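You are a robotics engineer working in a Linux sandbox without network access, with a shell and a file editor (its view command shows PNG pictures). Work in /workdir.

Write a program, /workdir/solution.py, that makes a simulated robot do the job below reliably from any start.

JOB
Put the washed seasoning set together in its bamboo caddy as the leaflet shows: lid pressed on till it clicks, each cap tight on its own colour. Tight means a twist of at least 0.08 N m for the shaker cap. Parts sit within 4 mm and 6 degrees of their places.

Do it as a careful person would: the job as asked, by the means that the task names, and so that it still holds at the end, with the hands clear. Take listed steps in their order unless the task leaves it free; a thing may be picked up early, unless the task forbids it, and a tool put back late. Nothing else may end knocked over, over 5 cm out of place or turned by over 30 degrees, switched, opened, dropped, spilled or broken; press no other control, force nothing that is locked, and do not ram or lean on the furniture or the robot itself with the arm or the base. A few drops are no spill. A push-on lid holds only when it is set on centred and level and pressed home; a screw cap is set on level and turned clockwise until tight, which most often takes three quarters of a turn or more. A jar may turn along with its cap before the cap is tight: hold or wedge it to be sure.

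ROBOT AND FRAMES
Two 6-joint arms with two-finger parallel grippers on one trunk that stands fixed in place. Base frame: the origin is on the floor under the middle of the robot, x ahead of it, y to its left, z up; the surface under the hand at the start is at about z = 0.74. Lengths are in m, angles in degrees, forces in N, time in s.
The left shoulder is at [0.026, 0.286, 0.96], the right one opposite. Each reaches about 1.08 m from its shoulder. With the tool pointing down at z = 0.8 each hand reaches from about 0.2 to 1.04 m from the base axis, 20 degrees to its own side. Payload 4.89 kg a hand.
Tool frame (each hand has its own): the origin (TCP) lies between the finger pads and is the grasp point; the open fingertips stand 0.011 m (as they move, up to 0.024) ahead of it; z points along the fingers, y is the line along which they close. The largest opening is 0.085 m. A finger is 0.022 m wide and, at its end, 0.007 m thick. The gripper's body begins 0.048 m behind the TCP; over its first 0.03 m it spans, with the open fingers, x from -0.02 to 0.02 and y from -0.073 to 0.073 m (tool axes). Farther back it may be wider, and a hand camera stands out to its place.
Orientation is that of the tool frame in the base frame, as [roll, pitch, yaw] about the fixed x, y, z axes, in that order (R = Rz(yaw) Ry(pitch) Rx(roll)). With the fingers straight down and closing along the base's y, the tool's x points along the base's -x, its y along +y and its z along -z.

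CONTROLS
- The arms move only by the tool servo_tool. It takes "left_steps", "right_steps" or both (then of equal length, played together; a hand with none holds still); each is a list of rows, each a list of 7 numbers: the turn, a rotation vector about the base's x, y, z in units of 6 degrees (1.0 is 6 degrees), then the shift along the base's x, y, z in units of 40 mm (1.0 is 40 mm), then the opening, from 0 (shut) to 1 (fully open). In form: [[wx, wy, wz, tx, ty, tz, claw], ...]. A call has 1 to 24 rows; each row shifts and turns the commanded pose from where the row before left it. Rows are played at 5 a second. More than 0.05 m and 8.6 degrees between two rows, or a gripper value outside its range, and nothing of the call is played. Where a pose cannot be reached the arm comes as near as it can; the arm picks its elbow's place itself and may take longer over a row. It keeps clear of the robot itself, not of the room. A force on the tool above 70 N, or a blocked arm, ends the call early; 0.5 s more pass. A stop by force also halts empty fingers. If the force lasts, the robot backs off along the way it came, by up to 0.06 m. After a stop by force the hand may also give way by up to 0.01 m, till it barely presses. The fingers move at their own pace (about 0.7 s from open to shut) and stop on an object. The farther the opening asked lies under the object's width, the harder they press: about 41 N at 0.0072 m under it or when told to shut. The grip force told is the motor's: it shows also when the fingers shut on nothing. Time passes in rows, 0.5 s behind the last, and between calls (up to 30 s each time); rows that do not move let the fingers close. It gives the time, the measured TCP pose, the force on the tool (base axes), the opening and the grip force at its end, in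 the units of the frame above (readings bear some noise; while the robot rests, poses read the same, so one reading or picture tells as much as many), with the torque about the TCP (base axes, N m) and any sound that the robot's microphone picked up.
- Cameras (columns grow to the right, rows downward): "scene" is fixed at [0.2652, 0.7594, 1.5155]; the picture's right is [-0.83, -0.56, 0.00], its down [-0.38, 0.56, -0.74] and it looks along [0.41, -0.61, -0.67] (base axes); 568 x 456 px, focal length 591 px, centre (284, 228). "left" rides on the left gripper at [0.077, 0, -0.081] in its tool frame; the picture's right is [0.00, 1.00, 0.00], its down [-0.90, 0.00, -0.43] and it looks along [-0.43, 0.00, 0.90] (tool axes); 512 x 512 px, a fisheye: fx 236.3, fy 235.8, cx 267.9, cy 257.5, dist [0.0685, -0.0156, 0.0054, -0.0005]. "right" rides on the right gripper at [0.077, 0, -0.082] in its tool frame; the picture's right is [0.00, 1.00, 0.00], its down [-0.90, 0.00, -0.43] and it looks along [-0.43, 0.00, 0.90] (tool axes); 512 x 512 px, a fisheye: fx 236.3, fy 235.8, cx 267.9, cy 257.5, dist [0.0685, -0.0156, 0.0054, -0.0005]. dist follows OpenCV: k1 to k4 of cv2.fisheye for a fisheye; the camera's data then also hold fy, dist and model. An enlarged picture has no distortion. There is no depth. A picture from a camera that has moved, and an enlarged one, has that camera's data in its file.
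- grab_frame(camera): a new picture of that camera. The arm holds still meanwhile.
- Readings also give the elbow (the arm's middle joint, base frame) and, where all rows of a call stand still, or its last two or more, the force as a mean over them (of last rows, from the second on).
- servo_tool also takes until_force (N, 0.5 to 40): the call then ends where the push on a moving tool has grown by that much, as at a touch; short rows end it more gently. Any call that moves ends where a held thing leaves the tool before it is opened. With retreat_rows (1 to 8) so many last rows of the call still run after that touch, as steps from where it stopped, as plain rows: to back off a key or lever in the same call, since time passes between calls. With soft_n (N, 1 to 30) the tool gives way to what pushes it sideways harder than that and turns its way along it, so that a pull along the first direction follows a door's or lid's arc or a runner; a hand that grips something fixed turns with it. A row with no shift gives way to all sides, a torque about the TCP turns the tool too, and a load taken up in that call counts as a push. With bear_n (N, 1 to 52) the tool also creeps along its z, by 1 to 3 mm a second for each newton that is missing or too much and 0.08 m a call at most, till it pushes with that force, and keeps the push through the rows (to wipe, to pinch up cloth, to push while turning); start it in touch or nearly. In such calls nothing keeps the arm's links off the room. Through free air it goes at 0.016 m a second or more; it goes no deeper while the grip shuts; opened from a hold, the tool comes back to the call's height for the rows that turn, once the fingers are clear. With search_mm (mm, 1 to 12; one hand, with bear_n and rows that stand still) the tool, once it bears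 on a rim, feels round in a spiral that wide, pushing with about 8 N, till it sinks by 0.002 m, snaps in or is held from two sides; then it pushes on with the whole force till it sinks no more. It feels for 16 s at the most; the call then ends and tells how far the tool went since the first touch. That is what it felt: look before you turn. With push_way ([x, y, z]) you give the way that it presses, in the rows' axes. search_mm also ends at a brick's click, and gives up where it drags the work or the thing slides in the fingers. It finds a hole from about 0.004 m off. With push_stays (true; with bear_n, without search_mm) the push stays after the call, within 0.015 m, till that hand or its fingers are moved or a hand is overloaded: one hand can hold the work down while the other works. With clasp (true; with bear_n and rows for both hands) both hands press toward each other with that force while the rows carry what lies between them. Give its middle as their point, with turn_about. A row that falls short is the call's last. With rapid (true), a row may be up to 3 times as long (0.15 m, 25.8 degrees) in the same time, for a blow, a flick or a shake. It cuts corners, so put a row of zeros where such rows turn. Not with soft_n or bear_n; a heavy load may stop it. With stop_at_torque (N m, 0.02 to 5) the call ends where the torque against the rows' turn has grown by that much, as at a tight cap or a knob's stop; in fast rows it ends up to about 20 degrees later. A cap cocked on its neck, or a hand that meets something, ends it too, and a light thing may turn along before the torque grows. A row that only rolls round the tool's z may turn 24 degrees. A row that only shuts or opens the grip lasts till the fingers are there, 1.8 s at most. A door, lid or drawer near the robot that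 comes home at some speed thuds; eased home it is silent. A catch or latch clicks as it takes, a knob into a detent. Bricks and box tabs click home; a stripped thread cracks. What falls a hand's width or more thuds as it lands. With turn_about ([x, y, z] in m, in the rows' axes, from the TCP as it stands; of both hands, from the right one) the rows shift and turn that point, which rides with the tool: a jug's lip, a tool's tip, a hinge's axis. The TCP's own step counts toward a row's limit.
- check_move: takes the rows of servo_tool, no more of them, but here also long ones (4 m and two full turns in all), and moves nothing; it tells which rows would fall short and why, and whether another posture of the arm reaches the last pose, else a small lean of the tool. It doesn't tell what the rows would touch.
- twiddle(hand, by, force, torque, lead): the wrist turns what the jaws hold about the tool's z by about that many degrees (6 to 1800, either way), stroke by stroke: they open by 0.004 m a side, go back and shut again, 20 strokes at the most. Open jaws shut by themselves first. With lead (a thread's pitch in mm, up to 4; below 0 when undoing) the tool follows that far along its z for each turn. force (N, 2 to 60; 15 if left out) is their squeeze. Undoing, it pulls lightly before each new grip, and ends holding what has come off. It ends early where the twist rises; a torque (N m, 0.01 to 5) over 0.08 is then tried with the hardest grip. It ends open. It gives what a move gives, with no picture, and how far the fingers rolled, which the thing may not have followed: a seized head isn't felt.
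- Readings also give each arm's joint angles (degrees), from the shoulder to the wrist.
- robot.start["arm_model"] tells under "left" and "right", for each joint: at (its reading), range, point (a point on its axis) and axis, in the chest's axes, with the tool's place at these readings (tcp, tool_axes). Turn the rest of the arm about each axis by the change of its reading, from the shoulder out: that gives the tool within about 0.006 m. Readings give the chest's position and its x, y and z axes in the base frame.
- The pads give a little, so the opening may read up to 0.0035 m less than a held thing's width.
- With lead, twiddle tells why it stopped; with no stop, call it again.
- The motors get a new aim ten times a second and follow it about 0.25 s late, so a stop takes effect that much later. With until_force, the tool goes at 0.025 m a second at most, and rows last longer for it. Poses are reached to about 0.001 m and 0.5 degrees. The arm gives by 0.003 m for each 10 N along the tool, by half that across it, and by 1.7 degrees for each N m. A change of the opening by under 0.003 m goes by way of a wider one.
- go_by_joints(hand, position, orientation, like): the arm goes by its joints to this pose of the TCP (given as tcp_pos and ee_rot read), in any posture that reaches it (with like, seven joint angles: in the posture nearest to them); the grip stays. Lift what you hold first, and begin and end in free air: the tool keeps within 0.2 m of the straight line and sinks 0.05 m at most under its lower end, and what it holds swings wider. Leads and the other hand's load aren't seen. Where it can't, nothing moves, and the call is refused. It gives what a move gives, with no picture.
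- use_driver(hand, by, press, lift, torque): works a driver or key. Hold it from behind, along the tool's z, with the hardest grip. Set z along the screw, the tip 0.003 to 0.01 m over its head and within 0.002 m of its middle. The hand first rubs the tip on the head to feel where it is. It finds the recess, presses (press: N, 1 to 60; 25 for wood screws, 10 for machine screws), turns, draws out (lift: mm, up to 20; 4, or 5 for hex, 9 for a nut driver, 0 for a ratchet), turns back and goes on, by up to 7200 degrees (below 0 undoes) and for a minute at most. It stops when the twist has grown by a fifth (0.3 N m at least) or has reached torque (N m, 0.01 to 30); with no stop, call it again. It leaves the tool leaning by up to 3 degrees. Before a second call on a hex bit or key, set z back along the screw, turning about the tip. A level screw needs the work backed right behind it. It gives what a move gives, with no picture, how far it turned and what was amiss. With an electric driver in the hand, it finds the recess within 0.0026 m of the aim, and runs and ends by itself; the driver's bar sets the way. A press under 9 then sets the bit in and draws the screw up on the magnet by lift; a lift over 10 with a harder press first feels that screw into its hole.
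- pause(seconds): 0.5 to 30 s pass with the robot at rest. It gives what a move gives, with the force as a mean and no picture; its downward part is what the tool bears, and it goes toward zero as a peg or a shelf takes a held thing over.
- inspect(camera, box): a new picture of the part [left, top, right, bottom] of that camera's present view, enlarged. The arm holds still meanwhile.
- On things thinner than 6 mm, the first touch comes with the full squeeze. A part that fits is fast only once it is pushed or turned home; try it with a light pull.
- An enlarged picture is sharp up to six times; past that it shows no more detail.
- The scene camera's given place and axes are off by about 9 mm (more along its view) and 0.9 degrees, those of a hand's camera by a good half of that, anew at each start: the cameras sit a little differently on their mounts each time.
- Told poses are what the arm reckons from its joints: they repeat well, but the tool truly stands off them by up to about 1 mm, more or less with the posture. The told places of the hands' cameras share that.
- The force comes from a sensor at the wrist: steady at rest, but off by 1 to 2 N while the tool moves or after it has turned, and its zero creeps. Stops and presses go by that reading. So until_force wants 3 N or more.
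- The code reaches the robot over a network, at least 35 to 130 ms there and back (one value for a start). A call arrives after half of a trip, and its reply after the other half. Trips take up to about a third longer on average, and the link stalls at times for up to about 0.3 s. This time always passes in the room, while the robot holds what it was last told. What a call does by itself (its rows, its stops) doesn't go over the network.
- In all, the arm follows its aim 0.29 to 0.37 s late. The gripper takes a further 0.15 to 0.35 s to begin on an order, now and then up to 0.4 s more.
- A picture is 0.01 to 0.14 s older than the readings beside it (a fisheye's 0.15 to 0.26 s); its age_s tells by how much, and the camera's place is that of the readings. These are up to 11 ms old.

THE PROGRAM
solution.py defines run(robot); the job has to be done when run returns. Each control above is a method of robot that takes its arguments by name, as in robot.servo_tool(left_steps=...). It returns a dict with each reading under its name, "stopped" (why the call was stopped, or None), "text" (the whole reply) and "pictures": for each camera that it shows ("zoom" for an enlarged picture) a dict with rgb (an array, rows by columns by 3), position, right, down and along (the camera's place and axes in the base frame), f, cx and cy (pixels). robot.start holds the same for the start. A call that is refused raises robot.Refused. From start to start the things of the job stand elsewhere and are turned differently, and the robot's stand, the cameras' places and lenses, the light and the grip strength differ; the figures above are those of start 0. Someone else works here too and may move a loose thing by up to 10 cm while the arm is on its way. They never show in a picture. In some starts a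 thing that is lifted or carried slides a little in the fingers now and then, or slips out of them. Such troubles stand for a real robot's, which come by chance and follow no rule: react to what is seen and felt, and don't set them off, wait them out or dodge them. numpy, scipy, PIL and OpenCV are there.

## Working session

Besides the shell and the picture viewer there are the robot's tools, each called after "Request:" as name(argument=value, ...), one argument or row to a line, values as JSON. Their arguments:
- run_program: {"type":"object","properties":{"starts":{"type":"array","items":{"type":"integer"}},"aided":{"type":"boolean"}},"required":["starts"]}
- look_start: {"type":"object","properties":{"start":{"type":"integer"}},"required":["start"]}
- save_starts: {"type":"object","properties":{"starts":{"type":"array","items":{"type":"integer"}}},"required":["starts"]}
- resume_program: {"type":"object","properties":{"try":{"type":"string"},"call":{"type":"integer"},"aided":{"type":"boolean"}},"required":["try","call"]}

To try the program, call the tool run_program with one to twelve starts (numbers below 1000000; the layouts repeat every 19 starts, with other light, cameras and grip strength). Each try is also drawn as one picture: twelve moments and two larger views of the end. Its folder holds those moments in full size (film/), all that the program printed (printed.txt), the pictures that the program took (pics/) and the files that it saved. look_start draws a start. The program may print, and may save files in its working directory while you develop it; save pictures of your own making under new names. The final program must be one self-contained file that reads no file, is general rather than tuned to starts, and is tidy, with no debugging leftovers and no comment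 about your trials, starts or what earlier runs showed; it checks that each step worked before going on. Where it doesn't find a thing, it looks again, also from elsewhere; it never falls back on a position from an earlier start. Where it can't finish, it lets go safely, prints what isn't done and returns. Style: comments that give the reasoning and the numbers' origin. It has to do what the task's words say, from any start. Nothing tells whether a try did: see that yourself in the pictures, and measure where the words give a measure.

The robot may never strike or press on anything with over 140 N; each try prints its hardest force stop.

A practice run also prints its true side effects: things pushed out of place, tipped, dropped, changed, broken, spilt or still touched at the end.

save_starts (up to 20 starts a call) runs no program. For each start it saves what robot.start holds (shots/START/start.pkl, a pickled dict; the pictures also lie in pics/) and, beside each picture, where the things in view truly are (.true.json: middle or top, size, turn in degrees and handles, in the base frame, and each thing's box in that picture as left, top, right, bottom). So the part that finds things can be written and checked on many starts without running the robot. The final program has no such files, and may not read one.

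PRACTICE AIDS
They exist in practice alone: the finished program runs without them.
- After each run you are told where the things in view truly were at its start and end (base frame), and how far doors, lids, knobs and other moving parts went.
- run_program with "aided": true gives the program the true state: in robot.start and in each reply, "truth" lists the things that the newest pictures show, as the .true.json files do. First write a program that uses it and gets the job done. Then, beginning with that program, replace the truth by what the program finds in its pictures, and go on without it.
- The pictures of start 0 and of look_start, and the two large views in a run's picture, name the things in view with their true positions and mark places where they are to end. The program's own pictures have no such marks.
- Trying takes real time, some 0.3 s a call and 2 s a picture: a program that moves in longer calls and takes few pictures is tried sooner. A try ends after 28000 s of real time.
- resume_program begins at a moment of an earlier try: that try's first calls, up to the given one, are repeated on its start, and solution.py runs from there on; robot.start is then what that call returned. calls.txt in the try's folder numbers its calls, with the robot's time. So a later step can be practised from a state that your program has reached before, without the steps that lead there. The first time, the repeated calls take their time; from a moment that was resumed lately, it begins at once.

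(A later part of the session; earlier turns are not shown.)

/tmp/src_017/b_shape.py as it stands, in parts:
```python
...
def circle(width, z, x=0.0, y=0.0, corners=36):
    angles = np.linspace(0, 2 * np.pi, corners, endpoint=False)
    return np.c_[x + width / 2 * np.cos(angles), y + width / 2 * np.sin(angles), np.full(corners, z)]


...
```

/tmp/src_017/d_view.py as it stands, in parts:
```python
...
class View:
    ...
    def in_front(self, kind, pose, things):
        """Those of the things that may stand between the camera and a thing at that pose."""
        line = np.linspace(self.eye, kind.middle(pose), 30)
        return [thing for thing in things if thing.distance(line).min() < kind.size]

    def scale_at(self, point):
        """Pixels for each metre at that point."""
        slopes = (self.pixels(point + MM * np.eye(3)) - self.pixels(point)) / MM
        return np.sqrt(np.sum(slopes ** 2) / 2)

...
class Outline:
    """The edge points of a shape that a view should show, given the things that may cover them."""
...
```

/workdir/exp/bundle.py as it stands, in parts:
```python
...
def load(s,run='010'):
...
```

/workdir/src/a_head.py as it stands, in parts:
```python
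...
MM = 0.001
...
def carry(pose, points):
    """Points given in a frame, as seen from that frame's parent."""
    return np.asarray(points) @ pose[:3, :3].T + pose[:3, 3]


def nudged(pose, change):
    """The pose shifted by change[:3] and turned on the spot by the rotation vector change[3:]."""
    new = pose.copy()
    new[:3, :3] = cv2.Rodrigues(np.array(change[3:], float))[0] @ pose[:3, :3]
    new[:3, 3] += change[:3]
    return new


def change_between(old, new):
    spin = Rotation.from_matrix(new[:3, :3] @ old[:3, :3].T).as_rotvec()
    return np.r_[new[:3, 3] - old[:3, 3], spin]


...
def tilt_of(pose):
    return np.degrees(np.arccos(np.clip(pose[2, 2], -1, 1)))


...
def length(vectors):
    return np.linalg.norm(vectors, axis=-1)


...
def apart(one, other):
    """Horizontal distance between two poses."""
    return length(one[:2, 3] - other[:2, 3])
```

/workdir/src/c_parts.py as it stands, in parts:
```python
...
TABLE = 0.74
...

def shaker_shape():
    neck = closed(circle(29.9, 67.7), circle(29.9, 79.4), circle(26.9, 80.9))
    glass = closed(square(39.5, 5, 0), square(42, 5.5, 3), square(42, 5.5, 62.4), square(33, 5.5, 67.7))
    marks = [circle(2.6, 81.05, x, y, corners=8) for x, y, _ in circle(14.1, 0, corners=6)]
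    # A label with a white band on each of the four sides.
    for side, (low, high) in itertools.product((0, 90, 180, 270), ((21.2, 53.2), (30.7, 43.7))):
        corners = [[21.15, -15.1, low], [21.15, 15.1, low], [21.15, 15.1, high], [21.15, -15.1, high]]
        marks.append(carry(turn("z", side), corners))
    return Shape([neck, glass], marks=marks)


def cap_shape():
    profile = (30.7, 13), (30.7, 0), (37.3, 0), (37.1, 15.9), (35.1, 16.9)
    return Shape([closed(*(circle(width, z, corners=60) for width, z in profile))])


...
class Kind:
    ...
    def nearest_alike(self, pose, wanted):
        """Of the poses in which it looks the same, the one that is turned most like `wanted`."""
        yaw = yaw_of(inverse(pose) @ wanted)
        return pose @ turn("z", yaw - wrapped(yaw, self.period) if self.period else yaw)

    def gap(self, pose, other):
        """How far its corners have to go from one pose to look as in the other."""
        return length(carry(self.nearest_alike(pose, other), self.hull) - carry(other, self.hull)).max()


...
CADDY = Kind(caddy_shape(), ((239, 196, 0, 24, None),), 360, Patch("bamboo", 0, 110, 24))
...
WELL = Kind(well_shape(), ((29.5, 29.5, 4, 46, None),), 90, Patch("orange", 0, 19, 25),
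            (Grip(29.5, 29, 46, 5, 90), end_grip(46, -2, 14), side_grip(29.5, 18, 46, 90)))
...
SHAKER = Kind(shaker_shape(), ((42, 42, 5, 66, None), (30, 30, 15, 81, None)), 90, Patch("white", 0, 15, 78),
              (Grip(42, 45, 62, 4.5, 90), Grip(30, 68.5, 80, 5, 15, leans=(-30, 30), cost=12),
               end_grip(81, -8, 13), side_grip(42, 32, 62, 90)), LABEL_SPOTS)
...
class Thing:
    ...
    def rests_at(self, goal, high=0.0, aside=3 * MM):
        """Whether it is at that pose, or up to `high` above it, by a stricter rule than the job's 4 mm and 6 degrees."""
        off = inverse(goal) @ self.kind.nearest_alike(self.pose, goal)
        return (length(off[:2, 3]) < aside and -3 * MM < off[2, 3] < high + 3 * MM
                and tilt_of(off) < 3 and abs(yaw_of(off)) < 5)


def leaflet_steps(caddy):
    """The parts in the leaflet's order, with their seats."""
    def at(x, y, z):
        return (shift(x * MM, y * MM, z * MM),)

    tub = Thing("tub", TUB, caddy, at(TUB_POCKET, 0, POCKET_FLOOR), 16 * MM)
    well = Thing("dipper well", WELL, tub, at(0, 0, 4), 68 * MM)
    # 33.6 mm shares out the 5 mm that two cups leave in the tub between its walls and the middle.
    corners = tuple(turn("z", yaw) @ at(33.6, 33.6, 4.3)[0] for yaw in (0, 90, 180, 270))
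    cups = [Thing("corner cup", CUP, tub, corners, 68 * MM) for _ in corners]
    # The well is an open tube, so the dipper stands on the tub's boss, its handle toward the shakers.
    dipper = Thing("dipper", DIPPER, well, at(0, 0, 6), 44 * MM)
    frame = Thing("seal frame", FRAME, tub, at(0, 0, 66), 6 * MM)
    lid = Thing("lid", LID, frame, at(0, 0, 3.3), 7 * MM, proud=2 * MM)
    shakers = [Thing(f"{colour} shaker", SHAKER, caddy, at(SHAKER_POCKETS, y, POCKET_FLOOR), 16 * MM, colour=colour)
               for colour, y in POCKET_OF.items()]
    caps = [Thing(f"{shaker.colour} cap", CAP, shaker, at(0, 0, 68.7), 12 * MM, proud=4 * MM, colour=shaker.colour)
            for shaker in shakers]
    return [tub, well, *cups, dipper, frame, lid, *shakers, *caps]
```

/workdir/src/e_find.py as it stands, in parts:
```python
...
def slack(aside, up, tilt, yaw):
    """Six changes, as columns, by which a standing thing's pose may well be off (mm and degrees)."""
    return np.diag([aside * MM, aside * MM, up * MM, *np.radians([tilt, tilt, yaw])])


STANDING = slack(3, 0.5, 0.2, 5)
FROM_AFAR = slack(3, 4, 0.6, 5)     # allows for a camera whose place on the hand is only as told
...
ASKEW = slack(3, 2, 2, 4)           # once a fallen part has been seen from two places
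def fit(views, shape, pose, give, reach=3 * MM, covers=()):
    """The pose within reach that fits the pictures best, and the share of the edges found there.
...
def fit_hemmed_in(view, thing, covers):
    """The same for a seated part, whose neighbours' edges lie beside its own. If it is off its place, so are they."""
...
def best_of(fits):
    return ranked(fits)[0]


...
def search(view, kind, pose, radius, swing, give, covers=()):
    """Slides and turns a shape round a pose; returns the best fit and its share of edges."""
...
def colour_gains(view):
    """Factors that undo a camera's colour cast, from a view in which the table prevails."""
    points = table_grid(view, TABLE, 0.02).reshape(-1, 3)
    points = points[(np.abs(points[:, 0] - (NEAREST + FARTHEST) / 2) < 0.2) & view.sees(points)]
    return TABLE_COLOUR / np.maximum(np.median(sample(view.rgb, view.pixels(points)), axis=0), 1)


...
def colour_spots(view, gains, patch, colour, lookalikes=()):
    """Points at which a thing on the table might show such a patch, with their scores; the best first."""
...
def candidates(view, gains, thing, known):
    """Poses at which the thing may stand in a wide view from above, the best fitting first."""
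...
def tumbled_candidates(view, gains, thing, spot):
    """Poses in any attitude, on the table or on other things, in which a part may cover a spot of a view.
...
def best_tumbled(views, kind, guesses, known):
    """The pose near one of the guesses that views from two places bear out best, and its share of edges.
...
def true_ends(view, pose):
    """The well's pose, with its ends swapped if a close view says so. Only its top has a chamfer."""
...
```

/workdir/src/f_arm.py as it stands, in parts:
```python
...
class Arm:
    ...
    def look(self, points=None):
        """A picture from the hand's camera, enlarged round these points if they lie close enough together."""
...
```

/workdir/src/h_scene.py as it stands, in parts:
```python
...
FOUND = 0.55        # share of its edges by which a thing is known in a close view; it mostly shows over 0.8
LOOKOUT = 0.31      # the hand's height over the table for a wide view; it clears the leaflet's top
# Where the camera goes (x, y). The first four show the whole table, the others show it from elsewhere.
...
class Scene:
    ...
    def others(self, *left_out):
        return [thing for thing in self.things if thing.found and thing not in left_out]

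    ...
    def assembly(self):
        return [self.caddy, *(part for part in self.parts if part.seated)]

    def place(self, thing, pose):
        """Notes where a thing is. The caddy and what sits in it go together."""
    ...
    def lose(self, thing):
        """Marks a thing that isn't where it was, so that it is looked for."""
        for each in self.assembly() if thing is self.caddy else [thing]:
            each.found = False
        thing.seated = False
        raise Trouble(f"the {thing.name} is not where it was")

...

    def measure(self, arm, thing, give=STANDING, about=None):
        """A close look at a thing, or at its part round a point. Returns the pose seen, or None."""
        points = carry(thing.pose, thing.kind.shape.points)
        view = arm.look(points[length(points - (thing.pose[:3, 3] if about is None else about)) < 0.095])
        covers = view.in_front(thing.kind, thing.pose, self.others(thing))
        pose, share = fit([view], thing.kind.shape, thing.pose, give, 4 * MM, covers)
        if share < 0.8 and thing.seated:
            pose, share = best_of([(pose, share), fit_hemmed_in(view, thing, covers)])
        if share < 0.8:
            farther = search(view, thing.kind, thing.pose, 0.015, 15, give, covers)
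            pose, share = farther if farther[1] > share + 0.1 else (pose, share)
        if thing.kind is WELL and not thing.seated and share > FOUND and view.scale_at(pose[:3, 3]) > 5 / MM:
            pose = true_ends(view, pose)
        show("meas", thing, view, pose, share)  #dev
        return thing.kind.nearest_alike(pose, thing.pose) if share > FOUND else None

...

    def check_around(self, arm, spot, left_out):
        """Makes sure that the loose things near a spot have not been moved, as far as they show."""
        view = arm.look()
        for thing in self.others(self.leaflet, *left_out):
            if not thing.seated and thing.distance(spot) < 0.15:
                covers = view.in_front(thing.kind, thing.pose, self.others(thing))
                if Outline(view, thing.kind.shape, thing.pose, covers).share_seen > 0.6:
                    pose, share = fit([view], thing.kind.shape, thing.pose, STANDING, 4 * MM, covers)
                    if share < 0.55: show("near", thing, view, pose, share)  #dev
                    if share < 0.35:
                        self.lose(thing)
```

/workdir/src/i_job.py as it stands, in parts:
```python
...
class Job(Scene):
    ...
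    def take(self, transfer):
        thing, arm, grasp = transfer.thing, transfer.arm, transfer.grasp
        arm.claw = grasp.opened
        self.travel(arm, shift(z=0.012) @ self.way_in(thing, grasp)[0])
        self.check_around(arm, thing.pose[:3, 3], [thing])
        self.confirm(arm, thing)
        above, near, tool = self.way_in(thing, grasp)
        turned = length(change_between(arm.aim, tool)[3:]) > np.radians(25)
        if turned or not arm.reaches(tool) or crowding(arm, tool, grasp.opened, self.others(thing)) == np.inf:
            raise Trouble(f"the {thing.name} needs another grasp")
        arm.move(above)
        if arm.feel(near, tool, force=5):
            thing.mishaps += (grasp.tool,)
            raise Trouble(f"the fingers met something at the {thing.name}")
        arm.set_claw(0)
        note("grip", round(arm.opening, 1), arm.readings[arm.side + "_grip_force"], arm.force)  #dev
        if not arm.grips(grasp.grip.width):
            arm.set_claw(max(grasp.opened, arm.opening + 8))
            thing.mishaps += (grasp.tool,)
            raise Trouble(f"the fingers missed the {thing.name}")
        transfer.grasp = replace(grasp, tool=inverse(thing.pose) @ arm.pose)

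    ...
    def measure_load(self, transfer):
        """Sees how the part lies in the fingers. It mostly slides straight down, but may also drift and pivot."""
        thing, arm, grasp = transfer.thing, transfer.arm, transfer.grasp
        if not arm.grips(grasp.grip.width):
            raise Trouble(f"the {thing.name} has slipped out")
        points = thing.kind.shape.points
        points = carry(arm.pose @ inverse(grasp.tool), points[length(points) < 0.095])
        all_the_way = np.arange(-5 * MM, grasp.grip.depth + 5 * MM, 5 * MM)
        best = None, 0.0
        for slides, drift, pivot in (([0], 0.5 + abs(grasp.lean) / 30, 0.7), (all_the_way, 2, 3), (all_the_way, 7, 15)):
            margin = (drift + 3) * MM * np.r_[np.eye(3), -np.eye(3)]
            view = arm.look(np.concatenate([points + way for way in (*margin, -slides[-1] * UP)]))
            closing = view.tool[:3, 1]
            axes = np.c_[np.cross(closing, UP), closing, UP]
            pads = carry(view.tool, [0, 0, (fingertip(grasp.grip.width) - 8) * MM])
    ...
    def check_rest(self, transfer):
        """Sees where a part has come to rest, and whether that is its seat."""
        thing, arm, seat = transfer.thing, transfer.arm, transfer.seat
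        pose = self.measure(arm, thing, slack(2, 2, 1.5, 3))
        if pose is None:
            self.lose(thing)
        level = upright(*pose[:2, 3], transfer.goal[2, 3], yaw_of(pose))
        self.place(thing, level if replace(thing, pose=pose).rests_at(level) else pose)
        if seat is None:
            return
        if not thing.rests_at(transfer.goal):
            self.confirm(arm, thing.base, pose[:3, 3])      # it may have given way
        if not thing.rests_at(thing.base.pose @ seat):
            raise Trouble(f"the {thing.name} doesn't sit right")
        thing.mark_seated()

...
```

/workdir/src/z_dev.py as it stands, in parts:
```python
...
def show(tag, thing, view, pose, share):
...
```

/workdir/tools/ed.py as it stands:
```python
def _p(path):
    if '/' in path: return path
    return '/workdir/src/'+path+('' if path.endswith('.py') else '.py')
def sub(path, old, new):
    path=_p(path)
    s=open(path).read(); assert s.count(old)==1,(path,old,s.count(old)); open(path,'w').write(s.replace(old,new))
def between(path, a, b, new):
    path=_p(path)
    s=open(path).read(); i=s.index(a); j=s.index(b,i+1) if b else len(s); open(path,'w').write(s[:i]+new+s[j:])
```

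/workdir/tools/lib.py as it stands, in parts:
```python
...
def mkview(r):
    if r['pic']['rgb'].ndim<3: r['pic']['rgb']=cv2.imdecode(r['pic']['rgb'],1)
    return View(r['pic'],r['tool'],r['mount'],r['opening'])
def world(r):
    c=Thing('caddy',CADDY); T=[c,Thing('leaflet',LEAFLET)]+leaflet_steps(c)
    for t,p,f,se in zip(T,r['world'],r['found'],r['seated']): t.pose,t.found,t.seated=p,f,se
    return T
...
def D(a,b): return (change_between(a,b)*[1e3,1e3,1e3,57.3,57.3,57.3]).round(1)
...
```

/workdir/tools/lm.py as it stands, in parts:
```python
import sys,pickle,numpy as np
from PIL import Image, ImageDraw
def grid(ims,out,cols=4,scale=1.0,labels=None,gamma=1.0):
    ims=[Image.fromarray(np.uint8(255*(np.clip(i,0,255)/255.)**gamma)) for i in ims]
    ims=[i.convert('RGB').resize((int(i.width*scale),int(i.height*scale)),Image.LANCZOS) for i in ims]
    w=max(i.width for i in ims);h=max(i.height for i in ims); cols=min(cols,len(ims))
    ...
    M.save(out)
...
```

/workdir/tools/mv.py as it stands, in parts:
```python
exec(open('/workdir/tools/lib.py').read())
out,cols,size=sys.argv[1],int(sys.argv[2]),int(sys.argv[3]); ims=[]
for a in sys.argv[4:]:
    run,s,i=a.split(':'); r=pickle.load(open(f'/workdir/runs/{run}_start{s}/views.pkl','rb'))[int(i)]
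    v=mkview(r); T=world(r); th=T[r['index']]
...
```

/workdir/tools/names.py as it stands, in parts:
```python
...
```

View /workdir/v/low.png

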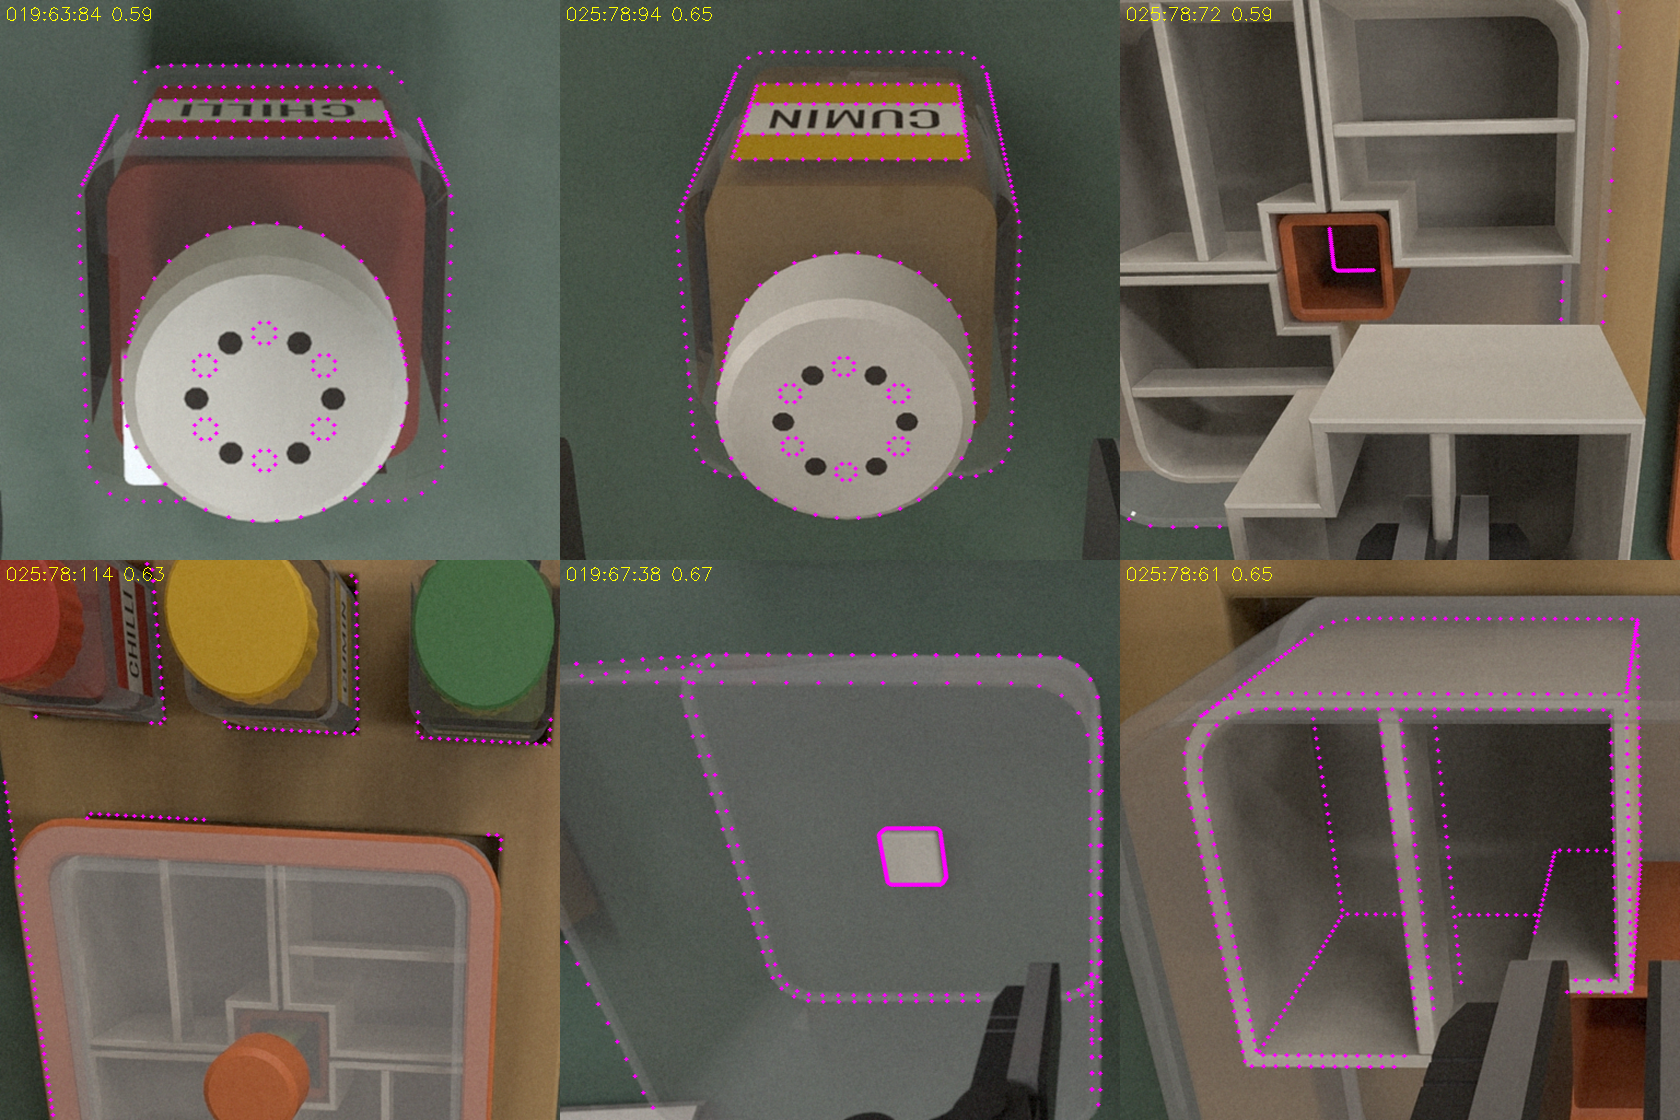

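```bash
cd /workdir; export OMP_NUM_THREADS=1 OPENBLAS_NUM_THREADS=1; cat > /tmp/w.py <<'EOF'
exec(open('/workdir/tools/lib.py').read())
import inspect
src=open('/workdir/src/c_parts.py').read()
a=src.index('def shaker_shape'); b=src.index('def cap_shape')
exec(src[a:b].replace("[circle(2.6, 81.05, x, y, corners=8) for x, y, _ in circle(14.1, 0, corners=6)]","[]"))
S2=replace(SHAKER,shape=shaker_shape())
W=[];SK=[];TK=[];WD=[]
for d in sorted(glob.glob('runs/019_*')+glob.glob('runs/025_*')+glob.glob('runs/017_*')):
    V=pickle.load(open(d+'/views.pkl','rb')); n=d[5:].replace('_start',':')
    for i,r in enumerate(V):
        if r['tag']=='meas' and r['name']=='tub' and V[i-1]['tag']=='held' and V[i-1]['name']=='corner cup':
            v=mkview(r); T=world(r); th=T[3]; cov=v.in_front(th.kind,th.pose,[t for t in T if t.found and t is not th])
            p,s=fit([v],WELL.shape,th.pose,STANDING,4*MM,cov)
            if s<0.8: p,s=best_of([(p,s),fit_hemmed_in(v,th,cov)])
            W.append((r['share'],n,i,sum(r['seated'])-2,round(s,2),round(Outline(v,WELL.shape,p,cov).share_seen,2),D(r['prior'],r['pose'])[:2],D(th.pose,p)[:2]))
        if r['tag']=='seek' and 'shaker' in r['name'] and i<40:
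            v=mkview(r); T=world(r); cov=v.in_front(SHAKER,r['pose'],[t for t in T if t.found])
            SK.append((round(r['share'],2),round(search(v,S2,r['pose'],4*MM,6,FROM_AFAR,cov)[1],2)))
        if r['tag']=='meas' and 'shaker' in r['name'] and 0.3<r['share']<0.8:
            v=mkview(r); T=world(r); th=T[r['index']]; cov=v.in_front(SHAKER,r['pose'],[t for t in T if t.found and t is not th])
            TK.append((round(r['share'],2),round(fit([v],S2.shape,r['pose'],STANDING,4*MM,cov)[1],2)))
        if r['tag']=='wide' and sum(r['seated'])>=1 and apart(r['tool']@r['mount'],r['world'][0])<0.17: WD.append((n,i,r))
pickle.dump(WD,open('/tmp/wd.pkl','wb'))
W.sort(key=lambda w:w[0])
for w in W[:12]: print('%.2f'%w[0],*w[1:])
print(len(W),'well share pct',np.percentile([w[4] for w in W],[0,5,25,50]),'seen',np.percentile([w[5] for w in W],[0,5,25,50]))
print('diff',np.percentile([length(w[6]-w[7]) for w in W if w[4]>0.75 and w[0]>0.8],[50,90,100]))
print(len(SK),*[f'{a}>{b}' for a,b in sorted(SK)[:30]]); print(*[f'{a}>{b}' for a,b in sorted(TK)[:15]])
EOF
time python3 /tmp/w.py
```

```text
0.59 025:78 72 3 0.81 0.68 [-1.6 -0.9] [-1.7 -0.7]
0.61 019:59 69 3 0.85 0.69 [1.5 0.9] [-1.1  0.9]
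0.72 025:78 68 2 0.0 0.0 [1.9 1.2] [0. 0.]
0.73 017:925 70 2 0.0 0.0 [ 2.6 -0.3] [0. 0.]
0.75 019:59 57 0 0.95 0.41 [-0.2  2. ] [-0.8  0.9]
0.75 025:76 63 2 0.0 0.0 [ 2.3 -1.7] [0. 0.]
0.76 019:58 72 3 0.0 0.0 [-0.8  1.8] [0. 0.]
0.77 025:78 60 0 0.95 0.48 [-0.4  1.8] [-0.6  1.3]
0.77 025:76 67 3 0.0 0.0 [-2.6  2.6] [0. 0.]
0.78 017:918 56 0 0.0 0.0 [1. 0.] [0. 0.]
0.78 017:922 49 0 0.0 0.0 [-0.2  2.2] [0. 0.]
0.78 025:77 76 3 0.0 0.0 [-0.6  0.4] [0. 0.]
144 well share pct [0.  0.  0.  0.8] seen [0.   0.   0.   0.26]
diff [0.412 0.801 1.803]
114 0.23>0.25 0.26>0.31 0.26>0.31 0.28>0.28 0.29>0.34 0.3>0.34 0.3>0.35 0.3>0.35 0.34>0.39 0.39>0.49 0.46>0.48 0.47>0.86 0.62>0.68 0.65>0.73 0.67>0.76 0.69>0.77 0.69>0.78 0.69>0.79 0.7>0.81 0.71>0.8 0.73>0.81 0.73>0.82 0.74>0.72 0.74>0.82 0.75>0.73 0.75>0.83 0.75>0.84 0.75>0.85 0.75>0.87 0.76>0.72
0.59>0.7 0.64>0.75 0.65>0.76 0.7>0.82 0.7>0.82 0.71>0.82 0.74>0.9 0.75>0.88 0.75>0.91 0.76>0.88 0.76>0.89 0.77>0.91 0.77>0.91 0.78>0.92 0.78>0.92
real	0m27.362s
user	0m25.928s
sys	0m0.931s
```

```bash
cd /workdir; export OMP_NUM_THREADS=1 OPENBLAS_NUM_THREADS=1; cp -r src /tmp/src_025; cat > /tmp/e.py <<'EOF'
exec(open('/workdir/tools/ed.py').read())
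sub('c_parts','''    marks = [circle(2.6, 81.05, x, y, corners=8) for x, y, _ in circle(14.1, 0, corners=6)]
''','''    marks = []
''')
between('h_scene','    def measure(','    def check_around(','''    def measure(self, arm, thing, give, about=None, least=FOUND):
        """A close look at a thing, or at its part round a point. Returns the pose seen, or None."""
        points = carry(thing.pose, thing.kind.shape.points)
        view = arm.look(points if about is None else points[length(points - about) < CLOSE_UP])
        covers = view.in_front(thing.kind, thing.pose, self.others(thing))
        pose, share = fit([view], thing.kind.shape, thing.pose, give, 4 * MM, covers)
        if share < 0.8 and thing.seated:
            pose, share = best_of([(pose, share), fit_hemmed_in(view, thing, covers)])
        if share < 0.8:
            farther = search(view, thing.kind, thing.pose, 0.015, 15, give, covers)
            pose, share = farther if farther[1] > share + 0.1 else (pose, share)
        if thing.kind is WELL and not thing.seated and share > least and view.scale_at(pose[:3, 3]) > 5 / MM:
            pose = true_ends(view, pose)
        show("meas", thing, view, pose, share)  #dev
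        return thing.kind.nearest_alike(pose, thing.pose) if share > least else None

    def track(self, arm, thing, about):
        """Tells whether a resting thing is about where it was, and notes its pose.

        Little shows of the tub once it is filled, so a part that sits in it may stand in for it.
        """
        witnesses = [thing, *(part for part in self.assembly() if thing.seated and part.base is thing)]
        for least, each in itertools.product((0.7, FOUND), witnesses):
            pose = self.measure(arm, each, STANDING if each.level else ASKEW, about, least)
            if pose is not None and (not each.seated or each.rests_at(pose, aside=4 * MM)):
                if each.level and tilt_of(pose) < 90:
                    pose = nudged(each.pose, change_between(each.pose, pose) * [1, 1, 0, 0, 0, 1])
                self.place(each, pose)
                return True
        return False

    def confirm(self, arm, thing, about=None):
        """Brings a resting thing's pose up to date, or has it looked for."""
        if self.track(arm, thing, about):
            return
        if thing.seated:
            # Either the caddy has been moved with all that is in it, or the part has left its seat.
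            self.confirm(arm, self.caddy)
            if self.track(arm, thing, about):
                return
        self.lose(thing)

''')
sub('h_scene','''LOOKOUT = 0.31 ''','''CLOSE_UP = 0.095    # of a large thing, a close view takes in only so much round the spot that matters
LOOKOUT = 0.31 ''')
sub('i_job','points[length(points) < 0.095]','points[length(points) < CLOSE_UP]')
sub('i_job','''        self.confirm(arm, thing)
''','''        self.confirm(arm, thing, thing.pose[:3, 3])
''')
sub('i_job','self.measure(arm, thing, slack(2, 2, 1.5, 3))','self.measure(arm, thing, slack(2, 2, 1.5, 3), thing.pose[:3, 3])')
EOF
python3 /tmp/e.py; python3 tools/names.py; cat > /tmp/c.py <<'EOF'
exec(open('/workdir/tools/lib.py').read())
WD=pickle.load(open('/tmp/wd.pkl','rb')); print(len(WD))
for n,i,r in WD[::3]:
    v=mkview(r); T=world(r); g=colour_gains(v); known=[t for t in T[1:] if t.found and not t.seated]
    sp=list(itertools.islice(colour_spots(v,g,CADDY.patch,'bamboo'),3))
    c=candidates(v,g,T[0],known)
    print(n,i,sum(r['seated']),[(round(length(p[:2]-T[0].pose[:2,3])*1000),round(float(s),2)) for p,s in sp],'%.2f'%fit([v],CADDY.shape,T[0].pose,FROM_AFAR,4*MM)[1],[D(T[0].pose,p)[[0,1,5]] for p in c[:1]])
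EOF
time python3 /tmp/c.py; head -30 exp/tumble.py
```

```text
undefined set() unused set()
unused defs ['__getattr__']
5
017:919 60 2 [(20, 0.45), (343, 0.18), (142, 0.17)] 0.94 [array([-0.2, -1.1, -0. ])]
017:923 109 11 [(50, 0.28), (139, 0.17), (243, 0.14)] 0.64 [array([-2.6,  0.9,  0. ])]
exec(open('/workdir/tools/lib.py').read())
from multiprocessing import Pool
import re
S=pickle.load(open('/tmp/drops.pkl','rb'))
CACHE=pickle.load(open('/tmp/guesses.pkl','rb')) if os.environ.get('C') else {}
def one(k):
    s,i,w,r=S[k]; T=world(r); th=T[r['index']]; kind=th.kind
    t=[t for t in w['truth'] if length(np.array(t['centre'])-r['centre'])<1e-4]
    if not t or r['centre'][2]<0.7: return None
    v=mkview(r); spot=r['pose'][:3,3]; spot=v.eye+(spot-v.eye)*(v.eye[2]-TABLE-0.04)/(v.eye[2]-spot[2])
    v2=mkview(S[k^1][3])
    t0=time.time(); G=CACHE.get(k) or tumbled_candidates(v,colour_gains(mkview(w)),th,spot)
    known=[x for x in T if x.found and x.distance(spot)<kind.size+0.05]
    p,sh=best_tumbled([v,v2],kind,G,known); t0=time.time()-t0
    def ok(p,dd=0.005,da=8):
        d=kind.middle(p)-r['centre']; tl=tilt_of(p)
        return length(d)<dd and (abs(tl-t[0]['tilt'])<da or kind is WELL and abs(180-tl-t[0]['tilt'])<da)
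    rank=next((j for j,g in enumerate(G) if ok(g,0.08,20)),None)
    if p is None: p=np.eye(4)
    return k,th.name,t[0]['tilt'],G,p,sh,ok(p),rank,t0,(kind.middle(p)-r['centre'])/MM,length(v.eye-v2.eye)
if __name__=='__main__':
    ks=[int(a) for a in sys.argv[1:]] or range(0,len(S),2)
    R=[x for x in Pool(2).map(one,ks,1) if x]
    pickle.dump(R,open('/tmp/tumble.pkl','wb'))
    if not sys.argv[1:]: pickle.dump({x[0]:x[3] for x in R},open('/tmp/guesses.pkl','wb'))
    for name in ('tub','well','cup','dipper$','frame','lid','shaker','cap'):
        Q=[x for x in R if re.search(name,x[1])]
        if Q: print(name,'t%.0f'%np.mean([x[8] for x in Q]),' '.join(f"{sh:.2f}" if o else f"[X{k}({tl}>{tilt_of(p):.0f}) {sh:.2f} r{rank} {d.round().astype(int).tolist()} b{b:.2f}]" for k,n,tl,G,p,sh,o,rank,_,d,b in Q))
    print(sum(x[6] for x in R),len(R))
real	0m10.070s
user	0m9.891s
sys	0m0.082s
```

```bash
cd /workdir; export OMP_NUM_THREADS=1 OPENBLAS_NUM_THREADS=1; K=$(python3 -c "
import pickle
S=pickle.load(open('/tmp/drops.pkl','rb'))
print(*[k for k in range(0,len(S),2) if 'shaker' in S[k][3]['name']])"); time python3 exp/tumble.py $K; cat > /tmp/r.py <<'EOF'
exec(open('/workdir/tools/lib.py').read())
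from multiprocessing import Pool
J=[]
for d in sorted(glob.glob('runs/01[679]_*')+glob.glob('runs/025_*')):
    V=pickle.load(open(d+'/views.pkl','rb')); n=d[5:].replace('_start',':'); i=36
    while i<len(V)-1:
        r=V[i]
        if r['tag']=='wide': w=r
        if r['tag']=='seek' and 'shaker' in r['name'] and r['prior'] is not None and V[i+1]['tag']=='seek' and V[i+1]['share']==r['share']: J.append((n,i,w,r,V[i+1])); i+=1
        i+=1
def one(j):
    n,i,w,r,r2=J[j]; T=world(r); th=T[r['index']]; v,v2=mkview(r),mkview(r2)
    a=v.pose[:3,2]; spot=v.eye+a*(TABLE+0.04-v.eye[2])/a[2]
    p,s=best_tumbled([v,v2],SHAKER,tumbled_candidates(v,colour_gains(mkview(w)),th,spot),[t for t in T if t.found])
    return round(r['share'],2),round(s,2),'' if p is None or r['share']<0.65 or SHAKER.gap(p,r['pose'])<0.004 else f'!{n}:{i}'
print(*[f'{a}>{b}{c}' for a,b,c in sorted(Pool(2).map(one,range(len(J)),1))])
EOF
time python3 /tmp/r.py
```

```text
shaker t14 0.85 0.87 0.84 0.86 0.78 0.84 0.81 0.83 0.87 0.86 0.81 0.79 0.83 0.90 0.90 0.72 0.96 0.82 0.88 0.90
20 20
0.0>0.0 0.0>0.0 0.42>0.0 0.45>0.45 0.48>0.0 0.48>0.0 0.48>0.0 0.5>0.0 0.66>0.0 0.71>0.0 0.72>0.81 0.75>0.0 0.77>0.39!017:923:103 0.78>0.0 0.78>0.42!016:915:117 0.8>0.0 0.82>0.0 0.82>0.0 0.82>0.0 0.82>0.98!017:918:97 0.84>0.84 0.86>0.0 0.87>0.0 0.87>0.96 0.87>0.98!017:921:96 0.88>0.0 0.89>0.0 0.89>0.0 0.9>0.53!017:928:122 0.92>0.0
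real	2m20.056s
user	4m33.741s
sys	0m0.357s

real	2m49.783s
user	5m29.177s
sys	0m1.442s
```

```bash
cd /workdir; export OMP_NUM_THREADS=1 OPENBLAS_NUM_THREADS=1; sed -i "s/a=v.pose\[:3,2\]; /a=SHAKER.middle(r['pose'])-v.eye; /" /tmp/r.py; time python3 /tmp/r.py
```

```text
0.0>0.0 0.0>0.51 0.42>0.0 0.45>0.53 0.48>0.53 0.48>0.64 0.48>0.75 0.5>0.53 0.66>0.75 0.71>0.78 0.72>0.81 0.75>0.75 0.77>0.82!017:923:103 0.78>0.79 0.78>0.88 0.8>0.78 0.82>0.8 0.82>0.82 0.82>0.82 0.82>0.89 0.84>0.84 0.86>0.84 0.87>0.85 0.87>0.92 0.87>0.96 0.88>0.89 0.89>0.89 0.89>0.89 0.9>0.89 0.92>0.91
real	3m34.438s
user	6m58.038s
sys	0m1.365s
```

```bash
cd /workdir; ls; ls src; wc -l src/*; cat build.sh; cat /tmp/r.py
```

```text
build.sh
exp
pics
runs
shots
solution.py
src
start0
tools
v
a_head.py
b_shape.py
c_parts.py
d_view.py
e_find.py
f_arm.py
g_plan.py
h_scene.py
i_job.py
z_dev.py
   112 src/a_head.py
    92 src/b_shape.py
   333 src/c_parts.py
   117 src/d_view.py
   327 src/e_find.py
   181 src/f_arm.py
   249 src/g_plan.py
   270 src/h_scene.py
   390 src/i_job.py
    61 src/z_dev.py
  2132 total
#!/bin/bash
# ./build.sh dev|final [extra.py] -> solution.py ; lines ending in #dev are dropped from the final build
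cd /workdir
if [ "$1" = dev ]; then cat src/[a-z]_*.py > solution.py; else cat src/[a-y]_*.py | grep -v '#dev$' > solution.py; fi
[ -n "$2" ] && cat $2 >> solution.py; python3 -c "import ast;ast.parse(open('solution.py').read())"
exec(open('/workdir/tools/lib.py').read())
from multiprocessing import Pool
J=[]
for d in sorted(glob.glob('runs/01[679]_*')+glob.glob('runs/025_*')):
    V=pickle.load(open(d+'/views.pkl','rb')); n=d[5:].replace('_start',':'); i=36
    while i<len(V)-1:
        r=V[i]
        if r['tag']=='wide': w=r
        if r['tag']=='seek' and 'shaker' in r['name'] and r['prior'] is not None and V[i+1]['tag']=='seek' and V[i+1]['share']==r['share']: J.append((n,i,w,r,V[i+1])); i+=1
        i+=1
def one(j):
    n,i,w,r,r2=J[j]; T=world(r); th=T[r['index']]; v,v2=mkview(r),mkview(r2)
    a=SHAKER.middle(r['pose'])-v.eye; spot=v.eye+a*(TABLE+0.04-v.eye[2])/a[2]
    p,s=best_tumbled([v,v2],SHAKER,tumbled_candidates(v,colour_gains(mkview(w)),th,spot),[t for t in T if t.found])
    return round(r['share'],2),round(s,2),'' if p is None or r['share']<0.65 or SHAKER.gap(p,r['pose'])<0.004 else f'!{n}:{i}'
print(*[f'{a}>{b}{c}' for a,b,c in sorted(Pool(2).map(one,range(len(J)),1))])
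```

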